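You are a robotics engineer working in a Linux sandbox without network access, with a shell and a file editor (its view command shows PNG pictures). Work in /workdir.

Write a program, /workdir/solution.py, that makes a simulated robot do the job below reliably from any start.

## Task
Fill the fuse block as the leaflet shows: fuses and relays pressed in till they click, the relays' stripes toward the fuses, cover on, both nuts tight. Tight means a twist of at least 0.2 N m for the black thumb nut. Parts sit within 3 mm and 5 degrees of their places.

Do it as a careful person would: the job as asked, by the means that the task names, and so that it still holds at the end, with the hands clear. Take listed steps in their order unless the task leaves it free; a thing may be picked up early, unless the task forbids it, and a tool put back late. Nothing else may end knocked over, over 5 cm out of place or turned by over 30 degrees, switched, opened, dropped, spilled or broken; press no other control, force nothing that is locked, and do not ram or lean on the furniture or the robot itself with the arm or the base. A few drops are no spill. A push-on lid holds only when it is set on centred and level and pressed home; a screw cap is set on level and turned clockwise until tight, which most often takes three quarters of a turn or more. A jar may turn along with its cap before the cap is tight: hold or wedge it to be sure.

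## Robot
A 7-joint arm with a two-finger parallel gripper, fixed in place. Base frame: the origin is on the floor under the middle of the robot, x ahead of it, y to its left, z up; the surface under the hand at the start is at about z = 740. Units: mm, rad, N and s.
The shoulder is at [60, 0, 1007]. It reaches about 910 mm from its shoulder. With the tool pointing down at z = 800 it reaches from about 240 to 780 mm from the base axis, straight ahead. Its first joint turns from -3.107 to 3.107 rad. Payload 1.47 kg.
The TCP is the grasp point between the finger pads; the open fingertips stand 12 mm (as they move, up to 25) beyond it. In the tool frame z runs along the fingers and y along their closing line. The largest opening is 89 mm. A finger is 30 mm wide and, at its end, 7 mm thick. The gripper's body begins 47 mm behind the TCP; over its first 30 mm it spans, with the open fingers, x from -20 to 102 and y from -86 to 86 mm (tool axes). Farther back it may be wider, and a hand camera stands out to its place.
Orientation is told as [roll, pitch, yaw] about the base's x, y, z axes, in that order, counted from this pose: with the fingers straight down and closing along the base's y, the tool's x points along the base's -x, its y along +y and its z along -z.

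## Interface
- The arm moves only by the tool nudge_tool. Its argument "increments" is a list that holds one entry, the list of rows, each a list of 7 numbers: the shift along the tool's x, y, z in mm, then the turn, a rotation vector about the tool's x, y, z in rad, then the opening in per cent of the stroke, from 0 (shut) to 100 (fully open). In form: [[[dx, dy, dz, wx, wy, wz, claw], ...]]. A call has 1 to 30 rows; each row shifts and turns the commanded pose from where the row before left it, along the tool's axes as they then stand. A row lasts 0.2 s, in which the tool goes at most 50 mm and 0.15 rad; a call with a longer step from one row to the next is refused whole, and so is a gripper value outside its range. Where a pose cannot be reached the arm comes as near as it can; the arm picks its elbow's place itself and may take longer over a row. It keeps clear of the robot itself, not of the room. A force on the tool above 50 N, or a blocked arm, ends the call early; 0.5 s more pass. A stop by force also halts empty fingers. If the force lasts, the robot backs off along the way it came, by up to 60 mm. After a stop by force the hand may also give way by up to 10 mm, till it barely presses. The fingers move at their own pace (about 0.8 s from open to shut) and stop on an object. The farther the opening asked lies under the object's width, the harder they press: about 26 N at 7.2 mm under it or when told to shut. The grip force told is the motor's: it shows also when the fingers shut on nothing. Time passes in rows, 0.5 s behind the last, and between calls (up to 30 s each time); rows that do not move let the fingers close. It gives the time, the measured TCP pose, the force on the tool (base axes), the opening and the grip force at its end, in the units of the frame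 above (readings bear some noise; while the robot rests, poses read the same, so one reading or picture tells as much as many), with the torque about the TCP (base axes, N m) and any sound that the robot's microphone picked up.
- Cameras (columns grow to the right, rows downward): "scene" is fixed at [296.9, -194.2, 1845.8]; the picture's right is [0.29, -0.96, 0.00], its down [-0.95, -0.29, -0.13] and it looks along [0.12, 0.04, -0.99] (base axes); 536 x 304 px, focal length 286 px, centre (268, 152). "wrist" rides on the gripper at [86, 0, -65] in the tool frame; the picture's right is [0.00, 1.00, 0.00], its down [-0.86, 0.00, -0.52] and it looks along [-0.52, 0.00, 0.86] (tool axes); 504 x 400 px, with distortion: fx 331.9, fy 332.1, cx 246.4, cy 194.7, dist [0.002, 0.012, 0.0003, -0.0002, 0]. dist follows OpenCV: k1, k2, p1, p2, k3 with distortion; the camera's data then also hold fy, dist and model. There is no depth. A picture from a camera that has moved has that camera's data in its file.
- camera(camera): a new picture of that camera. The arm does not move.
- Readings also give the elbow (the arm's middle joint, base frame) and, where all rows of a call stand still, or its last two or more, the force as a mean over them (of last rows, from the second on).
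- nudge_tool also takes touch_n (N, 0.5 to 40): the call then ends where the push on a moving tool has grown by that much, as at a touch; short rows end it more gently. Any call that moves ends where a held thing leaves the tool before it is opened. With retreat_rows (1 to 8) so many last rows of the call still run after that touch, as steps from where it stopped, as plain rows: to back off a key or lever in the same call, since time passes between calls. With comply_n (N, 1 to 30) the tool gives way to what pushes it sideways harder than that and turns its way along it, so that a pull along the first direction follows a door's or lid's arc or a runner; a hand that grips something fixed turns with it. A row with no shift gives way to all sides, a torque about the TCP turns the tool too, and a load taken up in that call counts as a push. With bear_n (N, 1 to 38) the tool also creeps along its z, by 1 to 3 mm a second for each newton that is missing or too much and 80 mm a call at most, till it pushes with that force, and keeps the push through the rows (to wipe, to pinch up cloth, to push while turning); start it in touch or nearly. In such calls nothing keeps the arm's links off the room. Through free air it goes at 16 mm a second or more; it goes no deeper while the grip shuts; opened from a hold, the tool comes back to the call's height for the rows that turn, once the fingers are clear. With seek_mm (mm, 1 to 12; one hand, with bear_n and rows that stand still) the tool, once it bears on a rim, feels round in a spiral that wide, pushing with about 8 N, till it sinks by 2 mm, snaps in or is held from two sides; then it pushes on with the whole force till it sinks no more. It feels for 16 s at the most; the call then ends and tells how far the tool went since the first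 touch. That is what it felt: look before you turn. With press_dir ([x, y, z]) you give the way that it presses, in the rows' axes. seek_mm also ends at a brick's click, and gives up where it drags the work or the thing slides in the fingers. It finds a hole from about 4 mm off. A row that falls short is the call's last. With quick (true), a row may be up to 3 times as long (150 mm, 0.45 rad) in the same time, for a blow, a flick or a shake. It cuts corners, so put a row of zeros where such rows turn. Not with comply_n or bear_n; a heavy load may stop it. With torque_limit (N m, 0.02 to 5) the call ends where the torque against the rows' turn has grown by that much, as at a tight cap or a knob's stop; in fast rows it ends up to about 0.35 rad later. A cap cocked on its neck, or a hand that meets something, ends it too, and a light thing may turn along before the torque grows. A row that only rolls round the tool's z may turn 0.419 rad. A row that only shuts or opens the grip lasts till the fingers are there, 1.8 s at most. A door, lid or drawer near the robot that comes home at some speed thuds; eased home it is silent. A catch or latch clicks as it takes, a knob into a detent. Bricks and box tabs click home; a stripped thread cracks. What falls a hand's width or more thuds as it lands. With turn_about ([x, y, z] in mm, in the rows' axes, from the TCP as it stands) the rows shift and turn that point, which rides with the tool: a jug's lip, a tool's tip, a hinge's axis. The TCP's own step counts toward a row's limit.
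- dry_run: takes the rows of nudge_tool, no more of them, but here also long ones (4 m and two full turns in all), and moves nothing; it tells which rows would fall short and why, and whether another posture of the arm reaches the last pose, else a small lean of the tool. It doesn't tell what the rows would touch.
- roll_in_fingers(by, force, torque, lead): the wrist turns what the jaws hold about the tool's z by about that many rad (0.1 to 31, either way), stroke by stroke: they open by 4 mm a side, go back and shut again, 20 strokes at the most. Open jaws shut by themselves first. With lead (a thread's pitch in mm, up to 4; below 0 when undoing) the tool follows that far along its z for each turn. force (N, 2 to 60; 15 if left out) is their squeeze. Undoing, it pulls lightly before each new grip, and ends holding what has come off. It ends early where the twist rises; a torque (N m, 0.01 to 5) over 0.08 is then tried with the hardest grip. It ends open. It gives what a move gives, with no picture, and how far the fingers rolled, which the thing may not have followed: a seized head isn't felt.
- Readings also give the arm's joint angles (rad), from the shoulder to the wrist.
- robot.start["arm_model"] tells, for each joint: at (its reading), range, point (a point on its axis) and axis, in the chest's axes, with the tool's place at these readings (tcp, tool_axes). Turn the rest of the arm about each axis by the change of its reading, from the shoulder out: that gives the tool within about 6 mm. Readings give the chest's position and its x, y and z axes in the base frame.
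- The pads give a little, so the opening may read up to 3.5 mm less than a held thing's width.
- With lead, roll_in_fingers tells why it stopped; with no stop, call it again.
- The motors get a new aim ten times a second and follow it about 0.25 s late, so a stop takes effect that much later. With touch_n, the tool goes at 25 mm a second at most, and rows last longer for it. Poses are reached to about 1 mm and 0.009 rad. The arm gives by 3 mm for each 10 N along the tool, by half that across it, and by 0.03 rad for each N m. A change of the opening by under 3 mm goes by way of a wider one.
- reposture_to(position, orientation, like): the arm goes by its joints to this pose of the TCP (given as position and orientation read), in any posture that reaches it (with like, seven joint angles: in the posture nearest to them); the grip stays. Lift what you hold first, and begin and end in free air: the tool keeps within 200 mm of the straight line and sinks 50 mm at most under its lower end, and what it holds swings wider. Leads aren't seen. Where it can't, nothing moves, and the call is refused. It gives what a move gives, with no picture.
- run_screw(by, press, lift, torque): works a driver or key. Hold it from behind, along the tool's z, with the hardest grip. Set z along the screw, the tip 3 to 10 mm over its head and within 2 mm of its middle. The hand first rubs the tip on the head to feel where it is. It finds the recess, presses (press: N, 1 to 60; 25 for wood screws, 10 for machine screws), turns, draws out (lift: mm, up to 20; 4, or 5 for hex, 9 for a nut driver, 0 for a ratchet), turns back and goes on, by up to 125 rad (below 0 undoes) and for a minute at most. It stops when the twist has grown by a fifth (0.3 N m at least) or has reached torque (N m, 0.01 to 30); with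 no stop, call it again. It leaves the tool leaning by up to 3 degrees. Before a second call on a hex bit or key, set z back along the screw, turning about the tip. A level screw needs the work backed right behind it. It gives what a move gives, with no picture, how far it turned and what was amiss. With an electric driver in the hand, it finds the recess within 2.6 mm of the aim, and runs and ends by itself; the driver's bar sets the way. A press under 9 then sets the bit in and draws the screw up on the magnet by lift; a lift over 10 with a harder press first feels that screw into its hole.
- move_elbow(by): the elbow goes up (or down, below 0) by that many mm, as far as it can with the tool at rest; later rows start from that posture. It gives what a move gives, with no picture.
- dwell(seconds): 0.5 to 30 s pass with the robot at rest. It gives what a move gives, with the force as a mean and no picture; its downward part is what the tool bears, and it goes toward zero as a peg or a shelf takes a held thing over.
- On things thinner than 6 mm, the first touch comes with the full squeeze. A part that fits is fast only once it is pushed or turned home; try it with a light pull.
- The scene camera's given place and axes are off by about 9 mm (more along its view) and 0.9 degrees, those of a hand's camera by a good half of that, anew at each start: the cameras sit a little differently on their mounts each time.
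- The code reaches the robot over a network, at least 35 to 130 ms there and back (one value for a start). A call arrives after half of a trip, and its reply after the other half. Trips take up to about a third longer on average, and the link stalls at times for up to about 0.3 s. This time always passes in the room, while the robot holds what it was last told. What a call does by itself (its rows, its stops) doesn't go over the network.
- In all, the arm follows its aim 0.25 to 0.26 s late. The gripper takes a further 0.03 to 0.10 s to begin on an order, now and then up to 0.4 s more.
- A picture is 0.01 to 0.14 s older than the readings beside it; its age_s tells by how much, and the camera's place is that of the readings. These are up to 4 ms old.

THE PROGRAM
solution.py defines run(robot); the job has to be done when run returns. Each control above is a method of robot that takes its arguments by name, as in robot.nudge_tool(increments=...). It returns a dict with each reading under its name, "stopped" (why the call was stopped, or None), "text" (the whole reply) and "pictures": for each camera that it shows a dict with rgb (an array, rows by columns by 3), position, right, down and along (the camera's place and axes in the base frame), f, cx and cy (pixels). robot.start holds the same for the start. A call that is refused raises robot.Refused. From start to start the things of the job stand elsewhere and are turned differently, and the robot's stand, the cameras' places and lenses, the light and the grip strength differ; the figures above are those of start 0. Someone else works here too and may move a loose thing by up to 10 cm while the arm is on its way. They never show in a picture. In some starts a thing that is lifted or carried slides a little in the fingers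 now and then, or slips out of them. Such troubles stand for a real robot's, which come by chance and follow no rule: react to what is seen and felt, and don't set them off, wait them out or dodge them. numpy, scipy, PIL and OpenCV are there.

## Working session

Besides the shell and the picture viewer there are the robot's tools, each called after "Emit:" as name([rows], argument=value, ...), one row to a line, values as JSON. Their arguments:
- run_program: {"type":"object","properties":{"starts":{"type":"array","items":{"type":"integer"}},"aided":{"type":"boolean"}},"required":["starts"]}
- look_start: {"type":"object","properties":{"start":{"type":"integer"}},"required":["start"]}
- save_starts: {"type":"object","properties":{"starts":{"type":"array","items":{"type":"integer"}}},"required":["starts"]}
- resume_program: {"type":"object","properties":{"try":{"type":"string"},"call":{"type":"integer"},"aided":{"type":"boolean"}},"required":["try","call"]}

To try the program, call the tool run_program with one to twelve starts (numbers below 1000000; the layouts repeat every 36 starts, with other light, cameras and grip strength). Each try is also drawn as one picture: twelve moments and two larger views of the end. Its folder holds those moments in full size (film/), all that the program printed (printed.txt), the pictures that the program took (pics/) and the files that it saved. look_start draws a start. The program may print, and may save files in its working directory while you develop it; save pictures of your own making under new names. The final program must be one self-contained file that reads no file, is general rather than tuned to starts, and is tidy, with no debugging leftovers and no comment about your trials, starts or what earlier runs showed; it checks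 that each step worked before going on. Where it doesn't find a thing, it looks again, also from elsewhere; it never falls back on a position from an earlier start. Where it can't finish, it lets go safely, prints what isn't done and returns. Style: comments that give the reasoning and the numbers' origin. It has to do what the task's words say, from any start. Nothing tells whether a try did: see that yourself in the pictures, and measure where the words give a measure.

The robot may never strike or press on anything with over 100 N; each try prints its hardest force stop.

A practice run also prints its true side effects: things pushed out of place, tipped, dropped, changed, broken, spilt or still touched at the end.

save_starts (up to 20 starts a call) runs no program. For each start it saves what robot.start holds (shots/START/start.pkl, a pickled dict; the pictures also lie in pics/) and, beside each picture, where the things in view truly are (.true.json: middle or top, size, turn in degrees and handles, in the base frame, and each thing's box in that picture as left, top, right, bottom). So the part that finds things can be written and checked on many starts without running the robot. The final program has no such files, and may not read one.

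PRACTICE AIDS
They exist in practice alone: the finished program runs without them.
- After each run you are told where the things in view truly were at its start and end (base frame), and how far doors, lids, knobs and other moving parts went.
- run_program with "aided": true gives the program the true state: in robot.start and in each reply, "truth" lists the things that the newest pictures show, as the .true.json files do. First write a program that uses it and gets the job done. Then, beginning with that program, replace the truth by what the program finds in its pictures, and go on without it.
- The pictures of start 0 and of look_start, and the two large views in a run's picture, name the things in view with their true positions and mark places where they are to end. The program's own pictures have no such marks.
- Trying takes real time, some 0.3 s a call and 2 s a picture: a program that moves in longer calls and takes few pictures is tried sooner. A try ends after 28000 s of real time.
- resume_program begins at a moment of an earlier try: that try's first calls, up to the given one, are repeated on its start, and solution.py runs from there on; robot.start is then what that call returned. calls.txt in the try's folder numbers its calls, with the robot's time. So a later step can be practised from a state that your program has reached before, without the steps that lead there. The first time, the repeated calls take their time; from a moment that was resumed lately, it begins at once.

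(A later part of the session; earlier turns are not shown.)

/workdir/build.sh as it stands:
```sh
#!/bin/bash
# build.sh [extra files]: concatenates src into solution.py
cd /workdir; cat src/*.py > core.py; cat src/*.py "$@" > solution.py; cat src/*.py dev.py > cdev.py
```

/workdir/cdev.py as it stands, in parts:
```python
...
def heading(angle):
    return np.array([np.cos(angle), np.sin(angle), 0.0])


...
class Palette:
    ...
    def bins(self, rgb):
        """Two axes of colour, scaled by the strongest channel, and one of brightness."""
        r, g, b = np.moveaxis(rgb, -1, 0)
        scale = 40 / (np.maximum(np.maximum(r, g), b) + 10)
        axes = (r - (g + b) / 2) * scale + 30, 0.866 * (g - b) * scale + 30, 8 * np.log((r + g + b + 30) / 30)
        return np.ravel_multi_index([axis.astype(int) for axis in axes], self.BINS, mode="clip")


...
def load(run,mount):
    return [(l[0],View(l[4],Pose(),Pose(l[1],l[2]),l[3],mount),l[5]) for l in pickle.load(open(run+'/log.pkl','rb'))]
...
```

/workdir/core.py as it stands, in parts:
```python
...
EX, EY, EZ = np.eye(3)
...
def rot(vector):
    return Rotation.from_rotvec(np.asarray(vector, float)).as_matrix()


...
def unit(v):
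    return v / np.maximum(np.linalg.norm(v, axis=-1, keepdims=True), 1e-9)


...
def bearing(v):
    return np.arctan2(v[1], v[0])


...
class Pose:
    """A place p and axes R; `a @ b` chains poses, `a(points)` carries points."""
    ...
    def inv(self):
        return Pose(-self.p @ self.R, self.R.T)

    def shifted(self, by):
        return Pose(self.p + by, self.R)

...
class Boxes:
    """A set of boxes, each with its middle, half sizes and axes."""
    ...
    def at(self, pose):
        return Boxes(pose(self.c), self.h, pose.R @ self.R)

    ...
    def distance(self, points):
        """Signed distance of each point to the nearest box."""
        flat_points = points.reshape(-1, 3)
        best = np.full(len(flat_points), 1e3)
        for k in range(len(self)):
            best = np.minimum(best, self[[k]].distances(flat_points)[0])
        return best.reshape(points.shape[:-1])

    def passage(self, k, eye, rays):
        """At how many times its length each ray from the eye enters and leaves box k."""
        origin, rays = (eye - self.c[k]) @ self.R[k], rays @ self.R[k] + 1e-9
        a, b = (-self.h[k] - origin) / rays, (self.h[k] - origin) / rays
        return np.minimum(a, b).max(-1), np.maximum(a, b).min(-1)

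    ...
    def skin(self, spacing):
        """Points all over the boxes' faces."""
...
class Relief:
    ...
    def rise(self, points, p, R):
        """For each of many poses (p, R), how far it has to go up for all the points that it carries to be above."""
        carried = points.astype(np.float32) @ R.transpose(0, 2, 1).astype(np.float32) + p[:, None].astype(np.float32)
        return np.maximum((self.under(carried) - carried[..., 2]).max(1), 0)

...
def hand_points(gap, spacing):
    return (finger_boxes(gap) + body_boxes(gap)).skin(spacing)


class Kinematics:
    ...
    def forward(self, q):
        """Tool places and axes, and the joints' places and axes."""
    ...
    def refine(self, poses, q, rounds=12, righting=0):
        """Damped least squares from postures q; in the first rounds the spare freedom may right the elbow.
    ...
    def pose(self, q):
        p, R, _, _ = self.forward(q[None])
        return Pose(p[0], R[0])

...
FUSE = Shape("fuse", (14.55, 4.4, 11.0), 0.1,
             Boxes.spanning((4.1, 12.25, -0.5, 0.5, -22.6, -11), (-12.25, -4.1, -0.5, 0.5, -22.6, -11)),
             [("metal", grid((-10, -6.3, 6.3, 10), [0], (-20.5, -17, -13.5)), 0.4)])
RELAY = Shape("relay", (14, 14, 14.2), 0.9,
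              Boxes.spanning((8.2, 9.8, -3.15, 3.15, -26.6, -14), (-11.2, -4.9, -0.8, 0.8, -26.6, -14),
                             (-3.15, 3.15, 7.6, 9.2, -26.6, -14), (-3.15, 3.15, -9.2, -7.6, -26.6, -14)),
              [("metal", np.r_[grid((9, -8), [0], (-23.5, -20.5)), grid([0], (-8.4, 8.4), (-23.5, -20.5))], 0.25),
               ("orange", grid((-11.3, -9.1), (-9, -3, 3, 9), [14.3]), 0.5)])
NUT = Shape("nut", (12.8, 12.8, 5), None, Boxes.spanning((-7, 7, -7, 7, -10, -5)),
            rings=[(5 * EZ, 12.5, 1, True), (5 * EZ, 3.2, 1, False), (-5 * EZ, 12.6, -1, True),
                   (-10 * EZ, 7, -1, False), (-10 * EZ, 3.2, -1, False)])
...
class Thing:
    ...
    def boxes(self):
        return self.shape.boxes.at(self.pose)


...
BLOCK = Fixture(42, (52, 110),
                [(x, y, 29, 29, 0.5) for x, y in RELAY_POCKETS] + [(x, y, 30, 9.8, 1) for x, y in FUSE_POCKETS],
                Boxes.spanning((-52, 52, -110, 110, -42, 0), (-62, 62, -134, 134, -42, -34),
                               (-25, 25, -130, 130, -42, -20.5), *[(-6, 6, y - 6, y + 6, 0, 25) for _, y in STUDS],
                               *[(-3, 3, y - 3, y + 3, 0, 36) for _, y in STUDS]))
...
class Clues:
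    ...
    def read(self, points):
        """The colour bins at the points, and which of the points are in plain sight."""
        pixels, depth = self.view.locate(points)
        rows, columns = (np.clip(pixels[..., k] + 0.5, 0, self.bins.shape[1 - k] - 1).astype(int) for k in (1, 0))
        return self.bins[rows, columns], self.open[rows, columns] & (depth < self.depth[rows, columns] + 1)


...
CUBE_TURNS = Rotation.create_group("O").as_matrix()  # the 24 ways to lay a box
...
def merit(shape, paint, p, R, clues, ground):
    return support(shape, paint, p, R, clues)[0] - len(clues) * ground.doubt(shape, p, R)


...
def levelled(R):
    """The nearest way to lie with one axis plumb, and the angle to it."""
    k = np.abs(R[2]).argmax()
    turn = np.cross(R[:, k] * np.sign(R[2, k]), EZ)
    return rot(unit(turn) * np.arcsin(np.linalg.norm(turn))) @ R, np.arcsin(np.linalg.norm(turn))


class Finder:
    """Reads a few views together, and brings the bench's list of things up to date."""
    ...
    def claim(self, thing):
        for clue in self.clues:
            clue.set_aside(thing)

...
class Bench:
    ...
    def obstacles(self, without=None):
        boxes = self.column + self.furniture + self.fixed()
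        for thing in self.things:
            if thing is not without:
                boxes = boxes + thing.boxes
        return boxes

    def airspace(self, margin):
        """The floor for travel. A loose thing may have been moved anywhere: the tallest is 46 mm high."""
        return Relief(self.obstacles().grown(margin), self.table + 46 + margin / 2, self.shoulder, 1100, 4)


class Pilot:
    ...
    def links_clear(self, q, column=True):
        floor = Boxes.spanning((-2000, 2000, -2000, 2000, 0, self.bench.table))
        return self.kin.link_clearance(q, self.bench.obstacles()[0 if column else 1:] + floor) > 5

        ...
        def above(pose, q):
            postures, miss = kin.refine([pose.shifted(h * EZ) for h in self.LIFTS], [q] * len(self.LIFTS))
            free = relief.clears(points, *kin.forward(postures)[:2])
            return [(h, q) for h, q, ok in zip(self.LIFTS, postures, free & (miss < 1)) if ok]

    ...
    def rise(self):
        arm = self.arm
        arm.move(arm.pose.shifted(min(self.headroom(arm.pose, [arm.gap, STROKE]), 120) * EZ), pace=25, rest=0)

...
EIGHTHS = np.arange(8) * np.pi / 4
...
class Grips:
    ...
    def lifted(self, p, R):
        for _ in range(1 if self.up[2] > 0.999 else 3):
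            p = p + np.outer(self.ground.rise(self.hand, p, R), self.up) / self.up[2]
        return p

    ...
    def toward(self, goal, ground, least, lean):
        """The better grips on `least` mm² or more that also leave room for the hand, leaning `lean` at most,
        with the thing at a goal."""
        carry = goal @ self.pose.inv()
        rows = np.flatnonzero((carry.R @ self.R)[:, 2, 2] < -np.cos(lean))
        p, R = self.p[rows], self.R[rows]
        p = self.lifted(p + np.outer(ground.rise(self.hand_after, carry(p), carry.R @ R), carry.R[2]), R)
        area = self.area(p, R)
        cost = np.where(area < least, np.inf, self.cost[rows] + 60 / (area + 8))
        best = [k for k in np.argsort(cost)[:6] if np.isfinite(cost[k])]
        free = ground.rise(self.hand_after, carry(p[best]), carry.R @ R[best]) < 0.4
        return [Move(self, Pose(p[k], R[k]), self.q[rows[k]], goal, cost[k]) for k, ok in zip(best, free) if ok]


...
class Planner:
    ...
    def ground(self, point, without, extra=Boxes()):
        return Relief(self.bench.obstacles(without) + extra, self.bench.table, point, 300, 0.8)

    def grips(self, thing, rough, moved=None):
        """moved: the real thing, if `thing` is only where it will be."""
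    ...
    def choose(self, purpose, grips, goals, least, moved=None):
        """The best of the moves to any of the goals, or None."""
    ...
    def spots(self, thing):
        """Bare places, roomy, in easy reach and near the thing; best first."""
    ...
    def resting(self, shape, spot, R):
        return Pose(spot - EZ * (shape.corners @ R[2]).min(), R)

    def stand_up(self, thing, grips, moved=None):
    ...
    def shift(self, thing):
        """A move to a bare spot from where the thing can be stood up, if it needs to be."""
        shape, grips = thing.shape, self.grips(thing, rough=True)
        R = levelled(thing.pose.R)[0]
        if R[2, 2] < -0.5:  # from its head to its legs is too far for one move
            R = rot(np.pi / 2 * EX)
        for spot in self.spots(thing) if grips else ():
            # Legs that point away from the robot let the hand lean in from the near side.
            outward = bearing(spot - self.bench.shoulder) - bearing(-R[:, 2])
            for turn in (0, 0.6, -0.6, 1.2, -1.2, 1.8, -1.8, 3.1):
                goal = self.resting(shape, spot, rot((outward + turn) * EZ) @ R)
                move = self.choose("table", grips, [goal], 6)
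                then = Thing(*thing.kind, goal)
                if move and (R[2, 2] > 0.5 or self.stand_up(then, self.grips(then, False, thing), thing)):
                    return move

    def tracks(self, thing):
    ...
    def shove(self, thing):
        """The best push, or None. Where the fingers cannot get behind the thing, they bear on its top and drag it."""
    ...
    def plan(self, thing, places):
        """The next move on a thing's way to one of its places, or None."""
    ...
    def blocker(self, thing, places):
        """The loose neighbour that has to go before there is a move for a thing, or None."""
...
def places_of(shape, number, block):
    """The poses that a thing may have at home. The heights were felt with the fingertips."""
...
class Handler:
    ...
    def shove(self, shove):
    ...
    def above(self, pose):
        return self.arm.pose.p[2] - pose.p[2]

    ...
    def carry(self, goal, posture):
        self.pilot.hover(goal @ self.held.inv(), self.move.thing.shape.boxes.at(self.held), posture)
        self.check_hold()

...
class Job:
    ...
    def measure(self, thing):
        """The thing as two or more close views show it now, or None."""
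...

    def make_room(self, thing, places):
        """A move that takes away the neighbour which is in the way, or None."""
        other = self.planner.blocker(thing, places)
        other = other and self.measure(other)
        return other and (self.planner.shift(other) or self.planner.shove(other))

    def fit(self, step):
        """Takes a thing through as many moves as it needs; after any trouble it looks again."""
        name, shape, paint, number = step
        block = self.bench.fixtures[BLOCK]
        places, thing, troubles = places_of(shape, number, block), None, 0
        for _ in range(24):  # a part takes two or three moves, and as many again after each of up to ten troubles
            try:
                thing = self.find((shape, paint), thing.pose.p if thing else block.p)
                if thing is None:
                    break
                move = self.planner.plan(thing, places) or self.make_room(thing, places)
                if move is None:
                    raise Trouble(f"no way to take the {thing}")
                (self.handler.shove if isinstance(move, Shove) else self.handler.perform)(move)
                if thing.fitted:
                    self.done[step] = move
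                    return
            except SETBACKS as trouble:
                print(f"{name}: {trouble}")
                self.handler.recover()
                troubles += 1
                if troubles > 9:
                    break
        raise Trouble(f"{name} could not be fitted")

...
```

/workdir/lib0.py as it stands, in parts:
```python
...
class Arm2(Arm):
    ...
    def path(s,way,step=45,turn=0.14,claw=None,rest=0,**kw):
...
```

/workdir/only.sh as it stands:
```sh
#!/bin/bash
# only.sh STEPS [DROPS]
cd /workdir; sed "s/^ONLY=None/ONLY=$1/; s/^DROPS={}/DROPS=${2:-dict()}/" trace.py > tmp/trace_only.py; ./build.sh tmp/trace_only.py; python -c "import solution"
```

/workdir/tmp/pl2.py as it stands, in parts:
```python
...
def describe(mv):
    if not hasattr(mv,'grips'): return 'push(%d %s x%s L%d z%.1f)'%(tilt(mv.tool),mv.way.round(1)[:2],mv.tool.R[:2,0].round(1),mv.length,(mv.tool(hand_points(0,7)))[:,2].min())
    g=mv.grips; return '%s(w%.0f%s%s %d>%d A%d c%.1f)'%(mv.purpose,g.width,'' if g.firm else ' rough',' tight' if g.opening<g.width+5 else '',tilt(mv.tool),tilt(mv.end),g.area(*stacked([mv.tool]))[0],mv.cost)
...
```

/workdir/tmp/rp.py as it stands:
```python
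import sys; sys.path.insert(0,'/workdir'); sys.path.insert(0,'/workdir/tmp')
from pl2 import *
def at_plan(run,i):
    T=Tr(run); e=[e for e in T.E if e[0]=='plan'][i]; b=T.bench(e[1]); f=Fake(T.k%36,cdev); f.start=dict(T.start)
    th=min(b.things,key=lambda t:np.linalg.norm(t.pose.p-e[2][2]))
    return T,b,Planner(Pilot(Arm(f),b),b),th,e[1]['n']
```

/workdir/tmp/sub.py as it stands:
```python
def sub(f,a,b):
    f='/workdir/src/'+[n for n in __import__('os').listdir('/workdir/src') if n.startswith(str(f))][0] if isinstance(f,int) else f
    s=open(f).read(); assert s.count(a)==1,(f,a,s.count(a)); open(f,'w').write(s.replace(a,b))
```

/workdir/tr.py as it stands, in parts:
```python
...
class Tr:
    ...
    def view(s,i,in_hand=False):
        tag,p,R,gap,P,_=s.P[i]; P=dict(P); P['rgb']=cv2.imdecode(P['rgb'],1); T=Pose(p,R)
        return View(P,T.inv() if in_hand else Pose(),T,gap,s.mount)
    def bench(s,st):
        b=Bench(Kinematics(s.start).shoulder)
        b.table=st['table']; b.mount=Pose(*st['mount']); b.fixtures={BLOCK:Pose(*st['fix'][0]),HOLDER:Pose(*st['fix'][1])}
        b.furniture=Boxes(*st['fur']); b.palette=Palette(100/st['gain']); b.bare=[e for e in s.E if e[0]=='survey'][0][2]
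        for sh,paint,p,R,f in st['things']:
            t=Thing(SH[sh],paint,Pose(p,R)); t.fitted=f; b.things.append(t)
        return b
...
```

View /workdir/tmp/a.png

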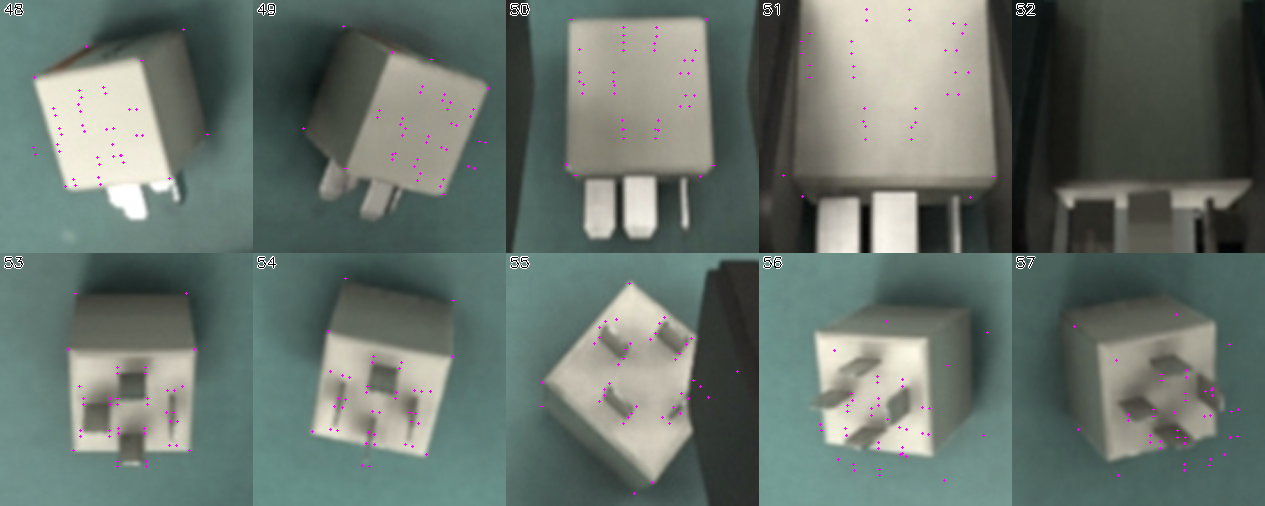

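```bash
cd /workdir; cat > tmp/v3.py <<'E'
import sys; sys.path.insert(0,'/workdir'); sys.path.insert(0,'/workdir/tmp')
from tr import *
np.set_printoptions(suppress=True,precision=2,linewidth=200)
T=Tr('037_start155')
e=[e for e in T.E if e[0]=='plan' and e[1]['n']==50][0]; b=T.bench(e[1]); th=min(b.things,key=lambda t:np.linalg.norm(t.pose.p-e[2][2]))
F=Finder([T.view(48),T.view(49)],b)
for t in b.things:
    if t is not th: F.claim(t)
R=th.pose.R@CUBE_TURNS; p=np.tile(th.pose.p,(24,1)); m=merit(RELAY,'white',p,R,F.clues,F.ground)
for k in np.argsort(-m)[:12]:
    print('%.2f'%m[k],'legs',-R[k][:,2],'stripe',-R[k][:,0])
    if k in np.argsort(-m)[:1] or -R[k][0,2]<-.9:
      for clue in F.clues:
        for tone,places,w in RELAY.marks:
            own,free=clue.read(places@R[k].T+p[k]); eye=(clue.view.eye-p[k])@R[k]; en,le=RELAY.body.passage(0,places,eye-places)
            print('     ',tone,clue.odds[tone][own],((en>le)|(le<0)).astype(int), 'cos %.2f'%unit(eye)[2])
E
python tmp/v3.py; cat tmp/ms.py; ls runs | wc -l; ls runs/*/trace.pkl | wc -l; nproc; free -g | head -2
```

```text
1.40 legs [0. 0. 1.] stripe [ 0.23  0.97 -0.  ]
      metal [0.69 0.69 0.76 0.69 0.69 0.69 0.9  0.69] [1 1 1 1 1 1 1 1] cos -0.86
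      orange [-1. -1. -1. -1. -1. -1. -1. -1.] [0 0 0 0 0 0 0 0] cos -0.86
      metal [-1.    0.58  0.48  0.48  0.66  0.66  0.48  0.48] [1 1 1 1 1 1 1 1] cos -0.85
      orange [-0.54 -0.5  -0.68 -0.93 -0.98 -0.7  -0.37 -0.88] [0 0 0 0 0 0 0 0] cos -0.85
1.38 legs [0. 0. 1.] stripe [ 0.97 -0.23  0.  ]
1.38 legs [0. 0. 1.] stripe [-0.97  0.23 -0.  ]
1.36 legs [0. 0. 1.] stripe [-0.23 -0.97  0.  ]
1.26 legs [-0.97  0.23 -0.  ] stripe [ 0.23  0.97 -0.  ]
      metal [-0.81 -0.98  0.99  0.92  0.99  0.99  0.92  0.9 ] [1 1 1 1 1 1 1 0] cos 0.24
      orange [-0.33 -0.33 -0.33 -0.34 -0.29 -0.33 -0.33 -0.68] [1 1 1 1 1 1 1 1] cos 0.24
      metal [0.85 0.82 0.82 0.82 0.8  0.8  0.83 0.78] [1 1 1 1 1 1 1 1] cos 0.12
      orange [-0.33 -0.88 -0.34 -0.98 -0.55 -0.33 -0.6  -0.34] [1 1 1 1 1 1 1 1] cos 0.12
1.03 legs [-0.97  0.23 -0.  ] stripe [-0. -0. -1.]
      metal [0.99 0.99 0.92 0.69 0.99 0.92 0.94 0.76] [1 1 1 0 1 1 1 1] cos 0.24
      orange [-0.98 -0.99 -0.97 -0.96 -0.68 -0.96 -0.96 -0.96] [1 1 1 1 1 1 1 1] cos 0.24
      metal [0.8  0.8  0.83 0.7  0.8  0.82 0.82 0.82] [1 1 1 1 1 1 1 1] cos 0.12
      orange [-0.88 -0.33 -0.6  -0.99 -0.34 -0.33 -0.9  -0.99] [1 1 1 1 1 1 1 1] cos 0.12
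1.00 legs [ 0.97 -0.23  0.  ] stripe [-0.23 -0.97  0.  ]
1.00 legs [ 0.97 -0.23  0.  ] stripe [-0. -0. -1.]
1.00 legs [ 0.97 -0.23  0.  ] stripe [ 0.23  0.97 -0.  ]
1.00 legs [ 0.97 -0.23  0.  ] stripe [0. 0. 1.]
0.98 legs [-0.97  0.23 -0.  ] stripe [0. 0. 1.]
      metal [0.9  0.9  0.99 0.99 0.94 0.76 0.99 0.92] [1 0 1 1 1 1 1 1] cos 0.24
      orange [-1.   -1.   -1.   -0.33 -1.   -0.99 -1.   -0.29] [1 1 1 1 1 1 1 1] cos 0.24
      metal [0.83 0.64 0.8  0.8  0.82 0.82 0.8  0.82] [1 1 1 1 1 1 1 1] cos 0.12
      orange [-1.   -1.   -1.   -0.99 -1.   -1.   -1.   -0.55] [1 1 1 1 1 1 1 1] cos 0.12
0.91 legs [ 0.23  0.97 -0.  ] stripe [-0.97  0.23 -0.  ]
import sys; sys.path.insert(0,'/workdir')
from tr import *
def measures(T):
    ev=[e for e in T.E if e[0]=='measure']
    for e in ev:
        n=e[1]['n']; m=n
        while m<len(T.P) and T.P[m][0]=='measure' and not any(f[1]['n']==m and m>n for f in ev): m+=1
        yield n,m,e
def replay(T,n,m,e):
    b=T.bench(e[1]); sh,paint,p,R=e[2]; th=min(b.things,key=lambda t:np.linalg.norm(t.pose.p-p))
    return b,th,[T.view(i) for i in range(n,m)]
if __name__=='__main__':
    T=Tr(sys.argv[1]); ims=[]
    for n,m,e in measures(T):
        if n in eval(sys.argv[2]):
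            b,th,vs=replay(T,n,m,e); F=Finder(vs,b); print(n,m,th,'judge',F.judge(th))
            t=Thing(*th.kind,th.pose); F.sharpen(t,F.facing(t.pose.p)); print('  sharpened',t.pose.p-th.pose.p,t.pose.R[2],t.grade,F.judge(t))
            ims+=[label(draw(v,t.shape,t.pose,230,70),n+i) for i,v in enumerate(vs)]
    sheet(ims,min(len(ims),6))
115
83
2
               total        used        free      shared  buff/cache   available
Mem:               3           0           3           0           0           3
```

```bash
cd /workdir; cp cdev.py tmp/cold.py; cat > tmp/e3.py <<'E'
import sys; sys.path.insert(0,'/workdir/tmp')
from sub import sub
sub(54,'''            enter, leave = shape.body.passage(0, places, eye[:, None] - places)
            # Seen against the body, a mark only counts as far as it differs from the paint.
            telling = clue.odds[tone][own] - (enter < leave) * np.maximum(clue.odds[paint][own], 0)
            total += weight * (np.maximum(telling, -1) * (free & ((enter > leave) | (leave < 0)))).mean(1)
''','''            enter, leave = shape.body.passage(0, places, eye[:, None] - places)
            # Seen against the body, a mark only counts as far as it differs from it: white passes for metal.
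            alike = np.maximum(clue.odds[paint][own], np.median(clue.odds[tone][bins[0]], axis=1)[:, None])
            telling = np.maximum(clue.odds[tone][own] - (enter < leave) * np.maximum(alike, 0), -1)
            if tone == "orange":  # the stripe is narrower than a pixel when its face is seen from 10 degrees
                weight = weight * np.clip(3 * unit(eye)[:, 2] - 0.5, 0, 1)
            total += weight * (telling * (free & ((enter > leave) | (leave < 0)))).mean(1)
''')
E
python tmp/e3.py; ./build.sh; cat > tmp/ori.py <<'E'
import sys,glob; sys.path.insert(0,'/workdir'); sys.path.insert(0,'/workdir/tmp')
from tr import *
import cold, cdev
np.set_printoptions(suppress=True,precision=2,linewidth=200)
out=[]
for f in sorted(glob.glob('/workdir/runs/03[2-7]*/trace.pkl'))[int(sys.argv[1])::2]:
    run=f.split('/')[-2]; T=Tr(run); last=None; b0=None
    for e in T.E:
        if e[0]=='measure': last=e[1]['n']
        if e[0]!='plan' or last is None or e[2][0] not in('relay','fuse'): continue
        n,m=last,e[1]['n']; last=None
        if e[2][0]=='fuse' and (n%4): continue
        b=T.bench(e[1]); th=min(b.things,key=lambda t:np.linalg.norm(t.pose.p-e[2][2]))
        tr=[t for t in T.P[m-1][5] or [] if t['name']==f'{th.paint} '+('relay' if th.shape is RELAY else 'blade fuse')]
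        if not tr: continue
        t=min(tr,key=lambda t:np.linalg.norm(t['centre']-th.pose.p))
        legs=np.array(t['centre'])+(.5,.9,.6)-th.pose.p
        if not 3<np.linalg.norm(legs)<10: continue
        F=Finder([T.view(i) for i in range(n,m)],b)
        for o in b.things:
            if o is not th: F.claim(o)
        sh=th.shape; R=th.pose.R@CUBE_TURNS[np.abs(np.abs(CUBE_TURNS)@sh.half-sh.half).max(1)<1]; p=np.tile(th.pose.p,(len(R),1))
        good=-R[:,:,2]@unit(legs)>.75
        if sh is RELAY and t['tilt']<10: good&=-R[:,:,0]@heading(np.radians(t['yaw']-90))>.75
        if not good.any(): continue
        row=[]
        for mod in (cold,cdev):
            me=mod.merit(sh,th.paint,p,R,F.clues,F.ground); row.append(me[good].max()-me[~good].max())
        out.append((run,n,str(th),t['tilt'],*row))
pickle.dump(out,open(f'/workdir/tmp/ori{sys.argv[1]}.pkl','wb'))
E
(python tmp/ori.py 0 & python tmp/ori.py 1; wait); cat > tmp/ori_s.py <<'E'
import pickle,numpy as np,collections
o=sum((pickle.load(open(f'/workdir/tmp/ori{k}.pkl','rb')) for k in (0,1)),[])
g=collections.defaultdict(list)
for r in o: g[(r[2] if 'relay' in r[2] else 'fuse','up' if r[3]<10 else 'head' if r[3]>170 else 'side')].append(r[4:])
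for k in sorted(g):
    a=np.array(g[k]); print(k,len(a),'old',np.sort(a[:,0])[:4].round(2),np.median(a[:,0]).round(2),'new',np.sort(a[:,1])[:4].round(2),np.median(a[:,1]).round(2))
for r in sorted(o,key=lambda r:r[5])[:6]: print(r)
E
python tmp/ori_s.py
```

```text
('black relay', 'side') 19 old [0.07 0.08 0.39 0.4 ] 0.71 new [0.31 0.34 0.39 0.45] 0.58
('black relay', 'up') 103 old [0.56 0.56 0.84 0.88] 1.07 new [0.56 0.58 0.84 0.88] 1.07
('blue relay', 'side') 7 old [0.3  0.42 0.74 0.81] 0.81 new [0.3  0.42 0.74 0.81] 0.81
('blue relay', 'up') 59 old [0.74 1.01 1.07 1.23] 1.3 new [0.74 1.01 1.07 1.23] 1.3
('fuse', 'side') 146 old [0.55 0.56 0.61 0.67] 1.28 new [0.55 0.56 0.61 0.67] 1.28
('fuse', 'up') 91 old [0.43 0.44 0.49 0.52] 0.76 new [0.43 0.44 0.49 0.52] 0.76
('white relay', 'head') 18 old [0.24 0.26 0.31 0.32] 0.5 new [0.3  0.3  0.32 0.32] 0.45
('white relay', 'side') 16 old [-0.3  -0.14 -0.01  0.19] 0.36 new [0.19 0.23 0.24 0.25] 0.41
('white relay', 'up') 58 old [0.94 0.99 0.99 0.99] 1.07 new [0.91 0.99 0.99 1.  ] 1.09
('036_start107', 60, 'white relay', 90, np.float64(0.18753086356450233), np.float64(0.18753086356450233))
('032_start81', 46, 'white relay', 90, np.float64(0.23158512219101945), np.float64(0.23158512219101945))
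('037_start153', 46, 'white relay', 90, np.float64(0.24118206267959086), np.float64(0.24118206267959086))
('036_start122', 43, 'white relay', 90, np.float64(0.2219977180616064), np.float64(0.24685007772902678))
('037_start153', 43, 'white relay', 90, np.float64(0.3115185117431265), np.float64(0.259469086102206))
('037_start155', 58, 'white relay', 180, np.float64(0.2426241296745062), np.float64(0.29635870041615964))
```

```bash
cd /workdir; cat > tmp/e4.py <<'E'
import sys; sys.path.insert(0,'/workdir/tmp')
from sub import sub
sub(70,'''        p = self.lifted(p + np.outer(ground.rise(self.hand_after, carry(p), carry.R @ R), carry.R[2]), R)
''','''        # What is in the way at the goal lifts the hand too, but only along the pads: it stays centred on the thing.
        up = carry.R[2] - (carry.R[2] @ self.across) * self.across
        p = self.lifted(p + np.outer(ground.rise(self.hand_after, carry(p), carry.R @ R), up) / max(up @ up, 0.1), R)
''')
sub(70,'''        shape, grips = thing.shape, self.grips(thing, rough=True)
        R = levelled(thing.pose.R)[0]
        if R[2, 2] < -0.5:  # from its head to its legs is too far for one move
            R = rot(np.pi / 2 * EX)
        for spot in self.spots(thing) if grips else ():
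            # Legs that point away from the robot let the hand lean in from the near side.
            outward = bearing(spot - self.bench.shoulder) - bearing(-R[:, 2])
            for turn in (0, 0.6, -0.6, 1.2, -1.2, 1.8, -1.8, 3.1):
                goal = self.resting(shape, spot, rot((outward + turn) * EZ) @ R)
                move = self.choose("table", grips, [goal], 6)
                then = Thing(*thing.kind, goal)
                if move and (R[2, 2] > 0.5 or self.stand_up(then, self.grips(then, False, thing), thing)):
                    return move
''','''        shape, grips, best = thing.shape, self.grips(thing, rough=True), None
        lies = [levelled(thing.pose.R)[0]]
        if lies[0][2, 2] < -0.5:  # from its head to its legs is too far for one move: it goes onto a broad side
            lies = [rot(np.pi / 2 * EX) @ rot(turn * EZ) for turn in EIGHTHS[::2 if shape is RELAY else 4]]
        for spot in self.spots(thing) if grips else ():
            # Legs that point away from the robot let the hand lean in from the near side.
            outward = bearing(spot - self.bench.shoulder) - bearing(-lies[0][:, 2])
            for turn in (0, 0.6, -0.6, 1.2, -1.2, 1.8, -1.8, 3.1):
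                goals = [self.resting(shape, spot, rot((outward + turn) * EZ) @ R) for R in lies]
                move = self.choose("table", grips, goals, 6)
                if move and (best is None or move.cost < best.cost - 0.5):
                    then = Thing(*thing.kind, move.goal)
                    if move.goal.R[2, 2] > 0.5 or self.stand_up(then, self.grips(then, False, thing), thing):
                        best = move
                if best and best.cost < 2.5:
                    break
            if best:
                return best
''')
E
python tmp/e4.py; ./build.sh; sed -n 30,60p tmp/pl2.py; cat > tmp/head.py <<'E'
import sys,time; sys.path.insert(0,'/workdir/tmp')
from rp import *
def chain(pl,b,th,n):
    out=[]
    for _ in range(6):
        mv=pl.plan(th,places_of(th.shape,n,b.fixtures[BLOCK]))
        if not mv: out.append('NONE'); break
        out.append(describe(mv))
        if not hasattr(mv,'grips'): th.pose=th.pose.shifted(mv.way*mv.length); pl.shoved.append(mv.tool); continue
        off=(mv.tool.inv()(mv.grips.middle))[1]
        if abs(off)>.5: out.append('OFF%.1f'%off)
        if mv.purpose=='place': break
        th.pose=mv.goal
    return ' '.join(out)
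if __name__=='__main__':
    T=Tr('037_start155'); i=[k for k,e in enumerate([e for e in T.E if e[0]=='plan']) if e[1]['n']==55][0]
    T,b,pl,th,n=at_plan('037_start155',i); t=time.time(); print(chain(pl,b,th,3),round(time.time()-t))
    rs=np.random.default_rng(int(sys.argv[1]))
    for k in range(14):
        T,b,pl,th,n=at_plan('037_start155',i); sh=(RELAY,RELAY,NUT,FUSE)[k%4]
        th.shape=sh
        while True:
            spot=np.r_[rs.uniform(330,720),rs.uniform(-480,300),b.table]
            if b.obstacles(th).distance(spot+10*EZ)>24: break
        th.pose=pl.resting(sh,spot,rot(rs.uniform(0,6.3)*EZ)@rot(np.pi*EX)); t=time.time()
        print(sh.name,spot[:2].round(),chain(pl,b,th,1),round(time.time()-t),flush=True)
E
(python tmp/head.py 0 > tmp/h0.txt 2>&1 & python tmp/head.py 1 > tmp/h1.txt 2>&1; wait); cat tmp/h0.txt; tail -n+2 tmp/h1.txt
```

```text
  for k in eval(sys.argv[1]):
    b,P,T=setup(k); print('==',k,*(detect(b,T) if T else ())); total=0
    for name,sh,paint,i in STEPS:
        c=b.loose((sh,paint))
        if not c: continue
        th=min(c,key=lambda t:np.linalg.norm(t.pose.p-b.fixtures[BLOCK].p)); out=[]; d=np.linalg.norm((th.pose.p-b.shoulder)[:2]); worst=0
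        for step in range(6):
            mv=P.plan(th,places_of(sh,i,b.fixtures[BLOCK]))
            if not mv: out.append('NONE'); th.pose=places_of(sh,i,b.fixtures[BLOCK])[0]; break
            out.append(('[%s]'%mv.thing if mv.thing is not th else '')+describe(mv))
            if not hasattr(mv,'grips'):
                th.pose=P.resting(sh,np.r_[(th.pose.p+mv.way*mv.length)[:2],b.table],levelled(th.pose.R)[0]); continue
            mv.thing.pose=mv.goal.shifted(-2*EZ*(mv.purpose=='slot')); worst=max(worst,mv.cost)
            if mv.purpose=='place': break
        th.fitted=True; total+=len(out)
        if len(sys.argv)>2 or 'NONE' in out or len(out)>3 or worst>3.2 or 'push' in str(out): print('  %-12s d%d'%(th,d),*out)
    print('   moves',total)
table(w28 52>-38 A472 c0.8) table(w28 45>-45 A505 c0.9) place(w28 0>0 A560 c0.3) 6
relay [ 346. -467.] table(w28 52>-38 A477 c0.8) table(w28 45>-45 A505 c0.9) table(w28 0>0 A560 c0.2) table(w28 0>0 A560 c0.2) table(w28 0>0 A560 c0.2) table(w28 0>0 A560 c0.2) 10
relay [695. 156.] table(w28 -38>52 A477 c1.7) table(w28 -45>45 A437 c1.0) table(w28 0>0 A560 c0.2) table(w28 0>0 A560 c0.2) table(w28 0>0 A560 c0.2) table(w28 0>0 A560 c0.2) 9
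nut [ 664. -454.] table(w26 58>-32 A86 c1.6) table(w26 52>-38 A136 c1.1) place(w26 0>0 A286 c0.2) 5
fuse [399. 193.] table(w29 -38>52 A45 c2.3) slot(w29 -38>52 A45 c1.8) place(w9 0>0 A348 c0.2) 5
relay [ 447. -150.] table(w28 45>-45 A414 c1.8) table(w28 38>-52 A347 c0.8) table(w28 0>0 A560 c0.1) table(w28 0>0 A560 c0.1) table(w28 0>0 A560 c0.1) table(w28 0>0 A560 c0.1) 10
relay [378.  43.] table(w28 -38>52 A477 c1.7) table(w28 -45>45 A437 c1.1) table(w28 0>0 A560 c0.2) table(w28 0>0 A560 c0.2) table(w28 0>0 A560 c0.2) table(w28 0>0 A560 c0.2) 11
nut [383.  83.] table(w26 52>-38 A63 c2.3) table(w26 52>-38 A136 c1.3) place(w26 0>0 A286 c0.2) 5
fuse [ 451. -101.] table(w29 -38>52 A45 c2.4) slot(w29 -38>52 A45 c1.8) place(w9 0>0 A348 c0.2) 5
relay [ 694. -201.] table(w28 52>-38 A450 c0.9) table(w28 45>-45 A505 c0.9) table(w28 0>0 A560 c0.2) table(w28 0>0 A560 c0.1) table(w28 0>0 A560 c0.1) table(w28 0>0 A560 c0.1) 10
relay [423. 204.] table(w28 45>-45 A414 c1.1) table(w28 38>-52 A347 c1.0) table(w28 0>0 A560 c0.2) table(w28 0>0 A560 c0.2) table(w28 0>0 A560 c0.2) table(w28 0>0 A560 c0.2) 11
nut [ 461. -363.] table(w26 58>-32 A86 c1.6) table(w26 52>-38 A136 c1.1) place(w26 0>0 A286 c0.2) 5
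fuse [ 350. -164.] table(w29 -38>52 A45 c2.1) slot(w29 45>-45 A49 c1.8) place(w9 0>0 A348 c0.2) 5
relay [365. -27.] table(w28 -38>52 A477 c1.7) table(w28 -45>45 A437 c1.1) table(w28 0>0 A560 c0.2) table(w28 0>0 A560 c0.2) table(w28 0>0 A560 c0.2) table(w28 0>0 A560 c0.2) 11
relay [ 697. -195.] table(w28 52>-38 A477 c0.8) table(w28 45>-45 A505 c0.9) table(w28 0>0 A560 c0.2) table(w28 0>0 A560 c0.1) table(w28 0>0 A560 c0.1) table(w28 0>0 A560 c0.1) 9
relay [530. 261.] table(w28 45>-45 A338 c0.8) table(w28 -45>45 A437 c0.9) table(w28 0>0 A560 c0.2) table(w28 0>0 A560 c0.2) table(w28 0>0 A560 c0.2) table(w28 0>0 A560 c0.2) 10
relay [495. 166.] table(w28 45>-45 A313 c1.3) table(w28 52>-38 A492 c0.9) table(w28 0>0 A560 c0.2) table(w28 0>0 A560 c0.2) table(w28 0>0 A560 c0.2) table(w28 0>0 A560 c0.2) 10
nut [459. 135.] table(w26 52>-38 A63 c1.8) table(w26 52>-38 A136 c1.3) place(w26 0>0 A286 c0.2) 5
fuse [ 507. -375.] table(w29 52>-38 A25 c2.5) slot(w29 45>-45 A49 c1.8) place(w9 0>0 A348 c0.2) 4
relay [519. 285.] table(w28 45>-45 A414 c0.9) table(w28 45>-45 A505 c0.9) table(w28 0>0 A560 c0.2) table(w28 0>0 A560 c0.2) table(w28 0>0 A560 c0.2) table(w28 0>0 A560 c0.2) 10
relay [ 438. -355.] table(w28 -38>52 A394 c0.7) table(w28 45>-45 A505 c0.8) table(w28 0>0 A560 c0.2) table(w28 0>0 A560 c0.1) table(w28 0>0 A560 c0.1) table(w28 0>0 A560 c0.1) 11
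nut [569. 235.] table(w26 58>-32 A67 c1.8) table(w26 52>-38 A136 c1.0) place(w26 0>0 A286 c0.2) 5
fuse [354.  20.] table(w29 -38>52 A45 c2.2) slot(w29 -38>52 A45 c1.8) place(w9 0>0 A348 c0.2) 5
relay [529. 107.] table(w28 45>-45 A414 c0.9) table(w28 -45>45 A437 c1.1) table(w28 0>0 A560 c0.2) table(w28 0>0 A560 c0.2) table(w28 0>0 A560 c0.2) table(w28 0>0 A560 c0.2) 10
relay [362. 187.] table(w28 38>-52 A87 c2.4) table(w28 38>-52 A347 c1.0) table(w28 0>0 A560 c0.2) table(w28 0>0 A560 c0.2) table(w28 0>0 A560 c0.2) table(w28 0>0 A560 c0.2) 10
nut [ 437. -474.] table(w26 58>-32 A86 c1.6) table(w26 52>-38 A136 c1.1) place(w26 0>0 A286 c0.2) 5
fuse [579. 148.] push(-43 [ 1. -0.] x[-0.5  0.7] L59 z742.6) push(-43 [ 1. -0.] x[-0.5  0.7] L29 z743.6) push(-43 [ 1. -0.] x[-0.5  0.6] L29 z743.0) push(-43 [ 0.4 -0.9] x[-0.8 -0.1] L29 z742.5) push(-43 [ 0.4 -0.9] x[-0.8 -0.1] L29 z742.5) push(-43 [-0.4 -0.9] x[-0.5  0.6] L29 z742.6) 49
relay [652. 211.] table(w28 -38>52 A377 c1.6) table(w28 -45>45 A437 c1.0) table(w28 0>0 A560 c0.2) table(w28 0>0 A560 c0.2) table(w28 0>0 A560 c0.2) table(w28 0>0 A560 c0.2) 10
relay [426. 119.] table(w28 52>-38 A477 c1.9) table(w28 38>-52 A347 c1.0) table(w28 0>0 A560 c0.2) table(w28 0>0 A560 c0.2) table(w28 0>0 A560 c0.2) table(w28 0>0 A560 c0.2) 10
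```

```bash
cd /workdir; cat > tmp/e5.py <<'E'
import sys; sys.path.insert(0,'/workdir/tmp')
from sub import sub
sub(80,'''    def make_room(self, thing, places):
        """A move that takes away the neighbour which is in the way, or None."""
        other = self.planner.blocker(thing, places)
        other = other and self.measure(other)
        return other and (self.planner.shift(other) or self.planner.shove(other))
''','''    def clear_away(self, other):
        """A move that takes away what is in the way, or None."""
        other = other and self.measure(other)
        return other and (self.planner.shift(other) or self.planner.shove(other))

    def next_move(self, thing, places):
        """Whatever else has come to lie on the block goes first; a neighbour only if the thing cannot be taken."""
        top = Boxes([(0, 0, 40)], [(*BLOCK.half, 40)]).at(self.bench.fixtures[BLOCK])
        strays = [other for other in self.bench.things
                  if other is not thing and not other.fitted and top.distance(other.pose.p) < 0]
        return (strays and self.clear_away(strays[0]) or self.planner.plan(thing, places)
                or self.clear_away(self.planner.blocker(thing, places)))
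''')
sub(80,'''                move = self.planner.plan(thing, places) or self.make_room(thing, places)
                if move is None:
''','''                move = self.next_move(thing, places)
                if move is None:
''')
E
python tmp/e5.py; ./build.sh
for d in runs/037_*; do [ $d = runs/037_start155 ] && continue; echo "## $d"; grep -E "TROUBLE|CUT|LOST|survey.*\{|search|shove|SWING|NONE" $d/trace.txt | cut -c1-170; grep "home?" $d/trace.txt | awk '{printf "%s ", $NF}'; echo; done;  grep -B6 -A7 TROUBLE runs/037_start152/trace.txt | cut -c1-170
cd tmp; (python -u pl2.py "[145,146,148,149,150,151,152,153,154,155,157,161,107,108,130,127,123,111]" > pl_a.txt 2>&1 &) ; (python -u pl2.py "[120,122,124,129,131,142,56,59,60,61,98,63,100,65,102,67,68,69]" > pl_b.txt 2>&1 &)
```

```text
## runs/037_start145
 546  plan shove 0 [-1.  0.  0.] 60.00000000000001 
 802  plan shove 0 [ 1. -0.  0.] 30.000000000000004 
-0.4 0.1 0.1 0.1 -0.2 0.1 0.1 0.1 -0.1 -0.2 0.5 -0.2 -0.1 -0.2 0.1 -0.3 
## runs/037_start146
1054   TROUBLE it slipped out of the fingers
1074   TROUBLE it slipped out of the fingers
1246   TROUBLE the black nut is no longer where it was
1264   TROUBLE it slipped out of the fingers
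1273  measure #169+2 black nut LOST [590.4 355.3 826.4] {'black nut': -1}
1282 search [590.4 355.3 826.4] {'black nut': -1}
1318  plan shove 0 [-0.9  0.4  0. ] 30.0 
0.2 0.2 0.3 0.4 0.2 0.4 0.2 0.5 0.8 -0.1 -0.1 1.1 0.2 0.9 1.1 -0.0 
## runs/037_start148
-0.1 0.3 0.2 0.1 -0.2 0.1 0.2 0.2 -0.2 1.2 -0.2 -0.2 0.0 0.4 0.2 0.5 
## runs/037_start149
-0.4 0.1 0.1 0.2 -0.1 0.0 0.1 0.1 -0.1 0.2 -0.3 -0.2 0.3 -0.4 0.5 -0.3 
## runs/037_start150
0.0 0.0 0.0 -0.1 -0.1 0.2 -0.2 0.1 0.2 0.6 -0.2 0.6 -0.3 0.9 -0.1 -0.2 
## runs/037_start151
 401     touch3 [-0.2  0.2  1.7]   CUT n: row 2 (row 2: the arm is stretched; short by 3.0 mm and 0.0 rad)
1.0 0.4 0.1 0.3 1.1 0.5 0.1 0.2 0.2 0.2 -0.0 1.3 0.2 1.2 -0.0 -0.0 
## runs/037_start152
 513   TROUBLE no free way there
 513   TROUBLE no free way there
0.2 0.5 0.5 0.5 -0.0 0.4 0.4 0.2 0.3 0.1 0.2 1.1 0.1 0.7 0.1 -0.0 
## runs/037_start153
0.3 0.5 0.5 0.5 0.2 0.4 0.5 0.6 1.3 0.4 0.8 0.1 0.4 0.6 0.0 0.4 
## runs/037_start154
0.3 -0.1 -0.0 0.1 0.3 -0.1 -0.2 -0.1 1.0 -0.2 -0.3 0.4 -0.1 -0.3 -0.4 -0.3 
## runs/037_start157
-0.3 0.1 -0.2 -0.1 -0.3 0.0 -0.1 -0.2 0.0 0.1 -0.6 0.0 -0.4 -0.3 0.2 0.4 
## runs/037_start161
 537  plan shove -43 [0. 1. 0.] 59.99999999999999 
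 845   TROUBLE the fingers missed the orange fuse
-0.2 -0.2 -0.1 -0.1 -0.4 -0.1 -0.2 -0.2 -0.3 -0.4 -0.1 -0.5 0.5 -0.3 0.7 -0.4 
 496     touch17 [1.  0.4 0.1]  snap 
 497 == fuse F3 t=726
 502  measure #78+2 red fuse [ 605.5 -480.7  744.7] d [-0.3  0.1  0. ] zax -0.00 g0.78 
 505  plan table w29 -12>-12 A123 c0.7 [ 363.3 -403.3  744.7]
 511     touch3 [ 0.3  0.  -0.8] free  
 513   pick #81 hover 1.23/1.00 e [ 0.8 -0.7 -0.5] gap 29.0 true-held [-1.2  0.3  0.4] tilt 90
 513   TROUBLE no free way there
 513   recover gap 29.0 [ 603.4 -483.8  767.5]
 513   TROUBLE no free way there
 514     touch3 [ 0.6 -0.7 -0.5]   
 523  measure #82+2 red fuse [ 605.2 -480.6  744.7] d [-0.8  0.9 -3.6] zax 0.00 g0.94 
 527  plan table w34 rough 0>0 A28 c2.0 [ 363.3 -403.3  744.7]
 533     touch3 [ 0.1  0.  -1.1] free  
 534   pick #84 hover 1.03/1.00 e [ 0.2  0.  -0.1] gap 33.8
 540     touch2 [0.1 1.  0.1]   
 545  measure #85+2 red fuse [ 363.4 -401.5  744.7] d [0.  1.9 0. ] zax 0.00 g0.79 
```

```bash
cd /workdir; head -c 600 runs/037_start152/calls.txt; grep -c "no free way" runs/03[2-7]*/trace.txt | grep -v ":0"; cat > tmp/v4.py <<'E'
import sys; sys.path.insert(0,'/workdir/tmp')
from rp import *
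np.set_printoptions(suppress=True,precision=2,linewidth=200)
T=Tr('037_start152'); i=[k for k,e in enumerate([e for e in T.E if e[0]=='plan']) if e[1]['n']==80][0]
T,b,pl,th,n=at_plan('037_start152',i); mv=pl.plan(th,places_of(FUSE,2,b.fixtures[BLOCK])); print(describe(mv),mv.posture,mv.end_posture)
P=pl.pilot; kin=P.kin; b.things.remove(th); pose=Pose(T.P[81][1],T.P[81][2]); print(pose.p,mv.tool.p)
q=kin.refine([pose],[mv.posture])[0][0]
relief=b.airspace(12); points=np.concatenate([hand_points(29,14),th.shape.boxes.at(mv.held).skin(10)])
ps,miss=kin.refine([pose.shifted(h*EZ) for h in P.LIFTS],[q]*7); print(ps,miss,relief.rise(points,*kin.forward(ps)[:2]),P.links_clear(ps))
print(kin.low,kin.high)
E
python tmp/v4.py
```

```text
1 0.9 s nudge_tool
2 3.1 s reposture_to
3 5.2 s reposture_to
4 6.2 s nudge_tool
5 6.4 s camera
6 9.3 s reposture_to
7 10.3 s nudge_tool
8 10.5 s camera
9 13.8 s reposture_to
10 14.8 s nudge_tool
11 14.9 s camera
12 18.6 s reposture_to
13 20.9 s reposture_to
14 22.7 s nudge_tool
15 22.8 s camera
16 26.2 s reposture_to
17 27.4 s nudge_tool
18 27.5 s camera
19 29.1 s reposture_to
20 30.5 s reposture_to
21 31.5 s nudge_tool
22 31.7 s camera
23 32.9 s nudge_tool
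24 36.2 s reposture_to
25 39.5 s reposture_to
26 40.3 s nudge_tool
27 41.4 s nudge_tool
28 41.5 s camera
29 43.3 s reposture_to
30 44.4 s runs/033_start94/trace.txt:38
runs/037_start152/trace.txt:2
runs/037_start155/trace.txt:1
table(w29 -12>-12 A123 c0.7) [-0.79  1.27  0.    0.62  0.22  1.24  1.58] [-0.93  0.56  0.    1.86  0.    0.94 -0.  ]
[ 603.4 -483.8  767.5] [ 602.63 -483.11  767.97]
[[-0.79  1.29  0.    0.59  0.22  1.25  1.59]
 [-0.79  1.26  0.    0.58  0.22  1.29  1.59]
 [-0.79  1.25  0.    0.53  0.21  1.35  1.61]
 [-0.8   1.28  0.03  0.4   0.18  1.45  1.63]
 [-0.81  1.29  0.06  0.29  0.15  1.55  1.66]
 [-0.8   1.38  0.1   0.05  0.11  1.75  1.69]
 [-0.81  1.24  0.07  0.08  0.14  1.79  1.7 ]] [ 0.    0.    0.    1.08  6.62 16.55 34.67] [52.48 32.48  7.48  0.    0.    0.    0.  ] [ True  True  True  True  True  True  True]
[-3.05 -2.02 -3.05 -0.05 -3.05 -1.66 -3.05] [3.05 2.06 3.05 3.16 3.05 3.11 3.05]
```

```bash
cd /workdir; cat > tmp/e6.py <<'E'
import sys; sys.path.insert(0,'/workdir/tmp')
from sub import sub
sub(60,'''            return [(h, q) for h, q, ok in zip(self.LIFTS, postures, free & (miss < 1)) if ok]''',
'''            # A stretched arm may fall a little short of straight above.
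            return [(h, q) for h, q, ok in zip(self.LIFTS, postures, free & (miss < 5)) if ok]''')
E
python tmp/e6.py; sleep 570; cat tmp/pl_a.txt tmp/pl_b.txt | grep -c moves
```

```text
36
```

```bash
cd /workdir; for i in $(seq 56); do pgrep -f pl2.py >/dev/null || break; sleep 10; done; cat tmp/pl_a.txt tmp/pl_b.txt | grep -c moves; cat tmp/pl_a.txt tmp/pl_b.txt | grep -vE "^   moves|^== [0-9]+$" | sed -E 's/ x\[[^]]*\]//g; s/ z7[0-9.]*//g' | cut -c1-200
```

```text
36
  red fuse     d601 push(0 [-1.  0.] L60) slot(w29 58>-32 A60 c2.7) place(w9 0>0 A261 c0.3)
  orange fuse  d507 slot(w29 -38>52 A45 c3.7) place(w9 0>0 A261 c0.3)
  blue fuse    d425 slot(w29 -38>52 A45 c3.3) place(w9 0>0 A261 c0.3)
  blue fuse    d675 table(w34 rough 12>12 A13 c3.5) slot(w29 52>-38 A58 c1.6) place(w9 0>0 A261 c0.3)
  green fuse   d579 table(w29 -12>-12 A14 c3.3) slot(w29 -38>52 A45 c1.7) place(w9 0>0 A348 c0.3)
  yellow fuse  d531 table(w34 rough 23>38 A12 c3.9) slot(w29 52>-38 A58 c1.6) place(w9 0>0 A261 c0.3)
  blue fuse    d556 push(0 [ 1. -0.] L100) table(w29 0>0 A198 c0.3) slot(w29 52>-38 A58 c1.6) place(w9 0>0 A261 c0.3)
  green fuse   d500 slot(w29 58>-32 A60 c3.7) place(w9 0>0 A348 c0.3)
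  orange fuse  d860 push(57 [-1.  0.] L100) table(w29 tight 52>52 A34 c3.5) slot(w29 58>-32 A60 c2.9) place(w9 0>0 A261 c0.4)
  blue fuse    d543 push(43 [-1. -0.] L60) table(w34 rough 0>0 A34 c1.8) slot(w29 52>-38 A58 c1.6) place(w9 0>0 A261 c0.3)
  orange fuse  d578 slot(w29 tight 33>-45 A72 c3.3) place(w9 0>0 A261 c0.3)
== 61 MISSING black thumb nut [334.0, 316.0, 747.0] 0
  orange fuse  d560 push(0 [ 0.9 -0.4] L60) table(w29 0>0 A180 c0.6) slot(w29 52>-38 A58 c1.6) place(w9 0>0 A261 c0.3)
  red fuse     d543 slot(w29 58>-32 A66 c3.4) place(w9 0>0 A261 c0.3)
  green fuse   d375 slot(w29 45>-45 A49 c3.3) place(w9 0>0 A261 c0.3)
```

```bash
cd /workdir; ./only.sh None
```

```text
(no output)
```

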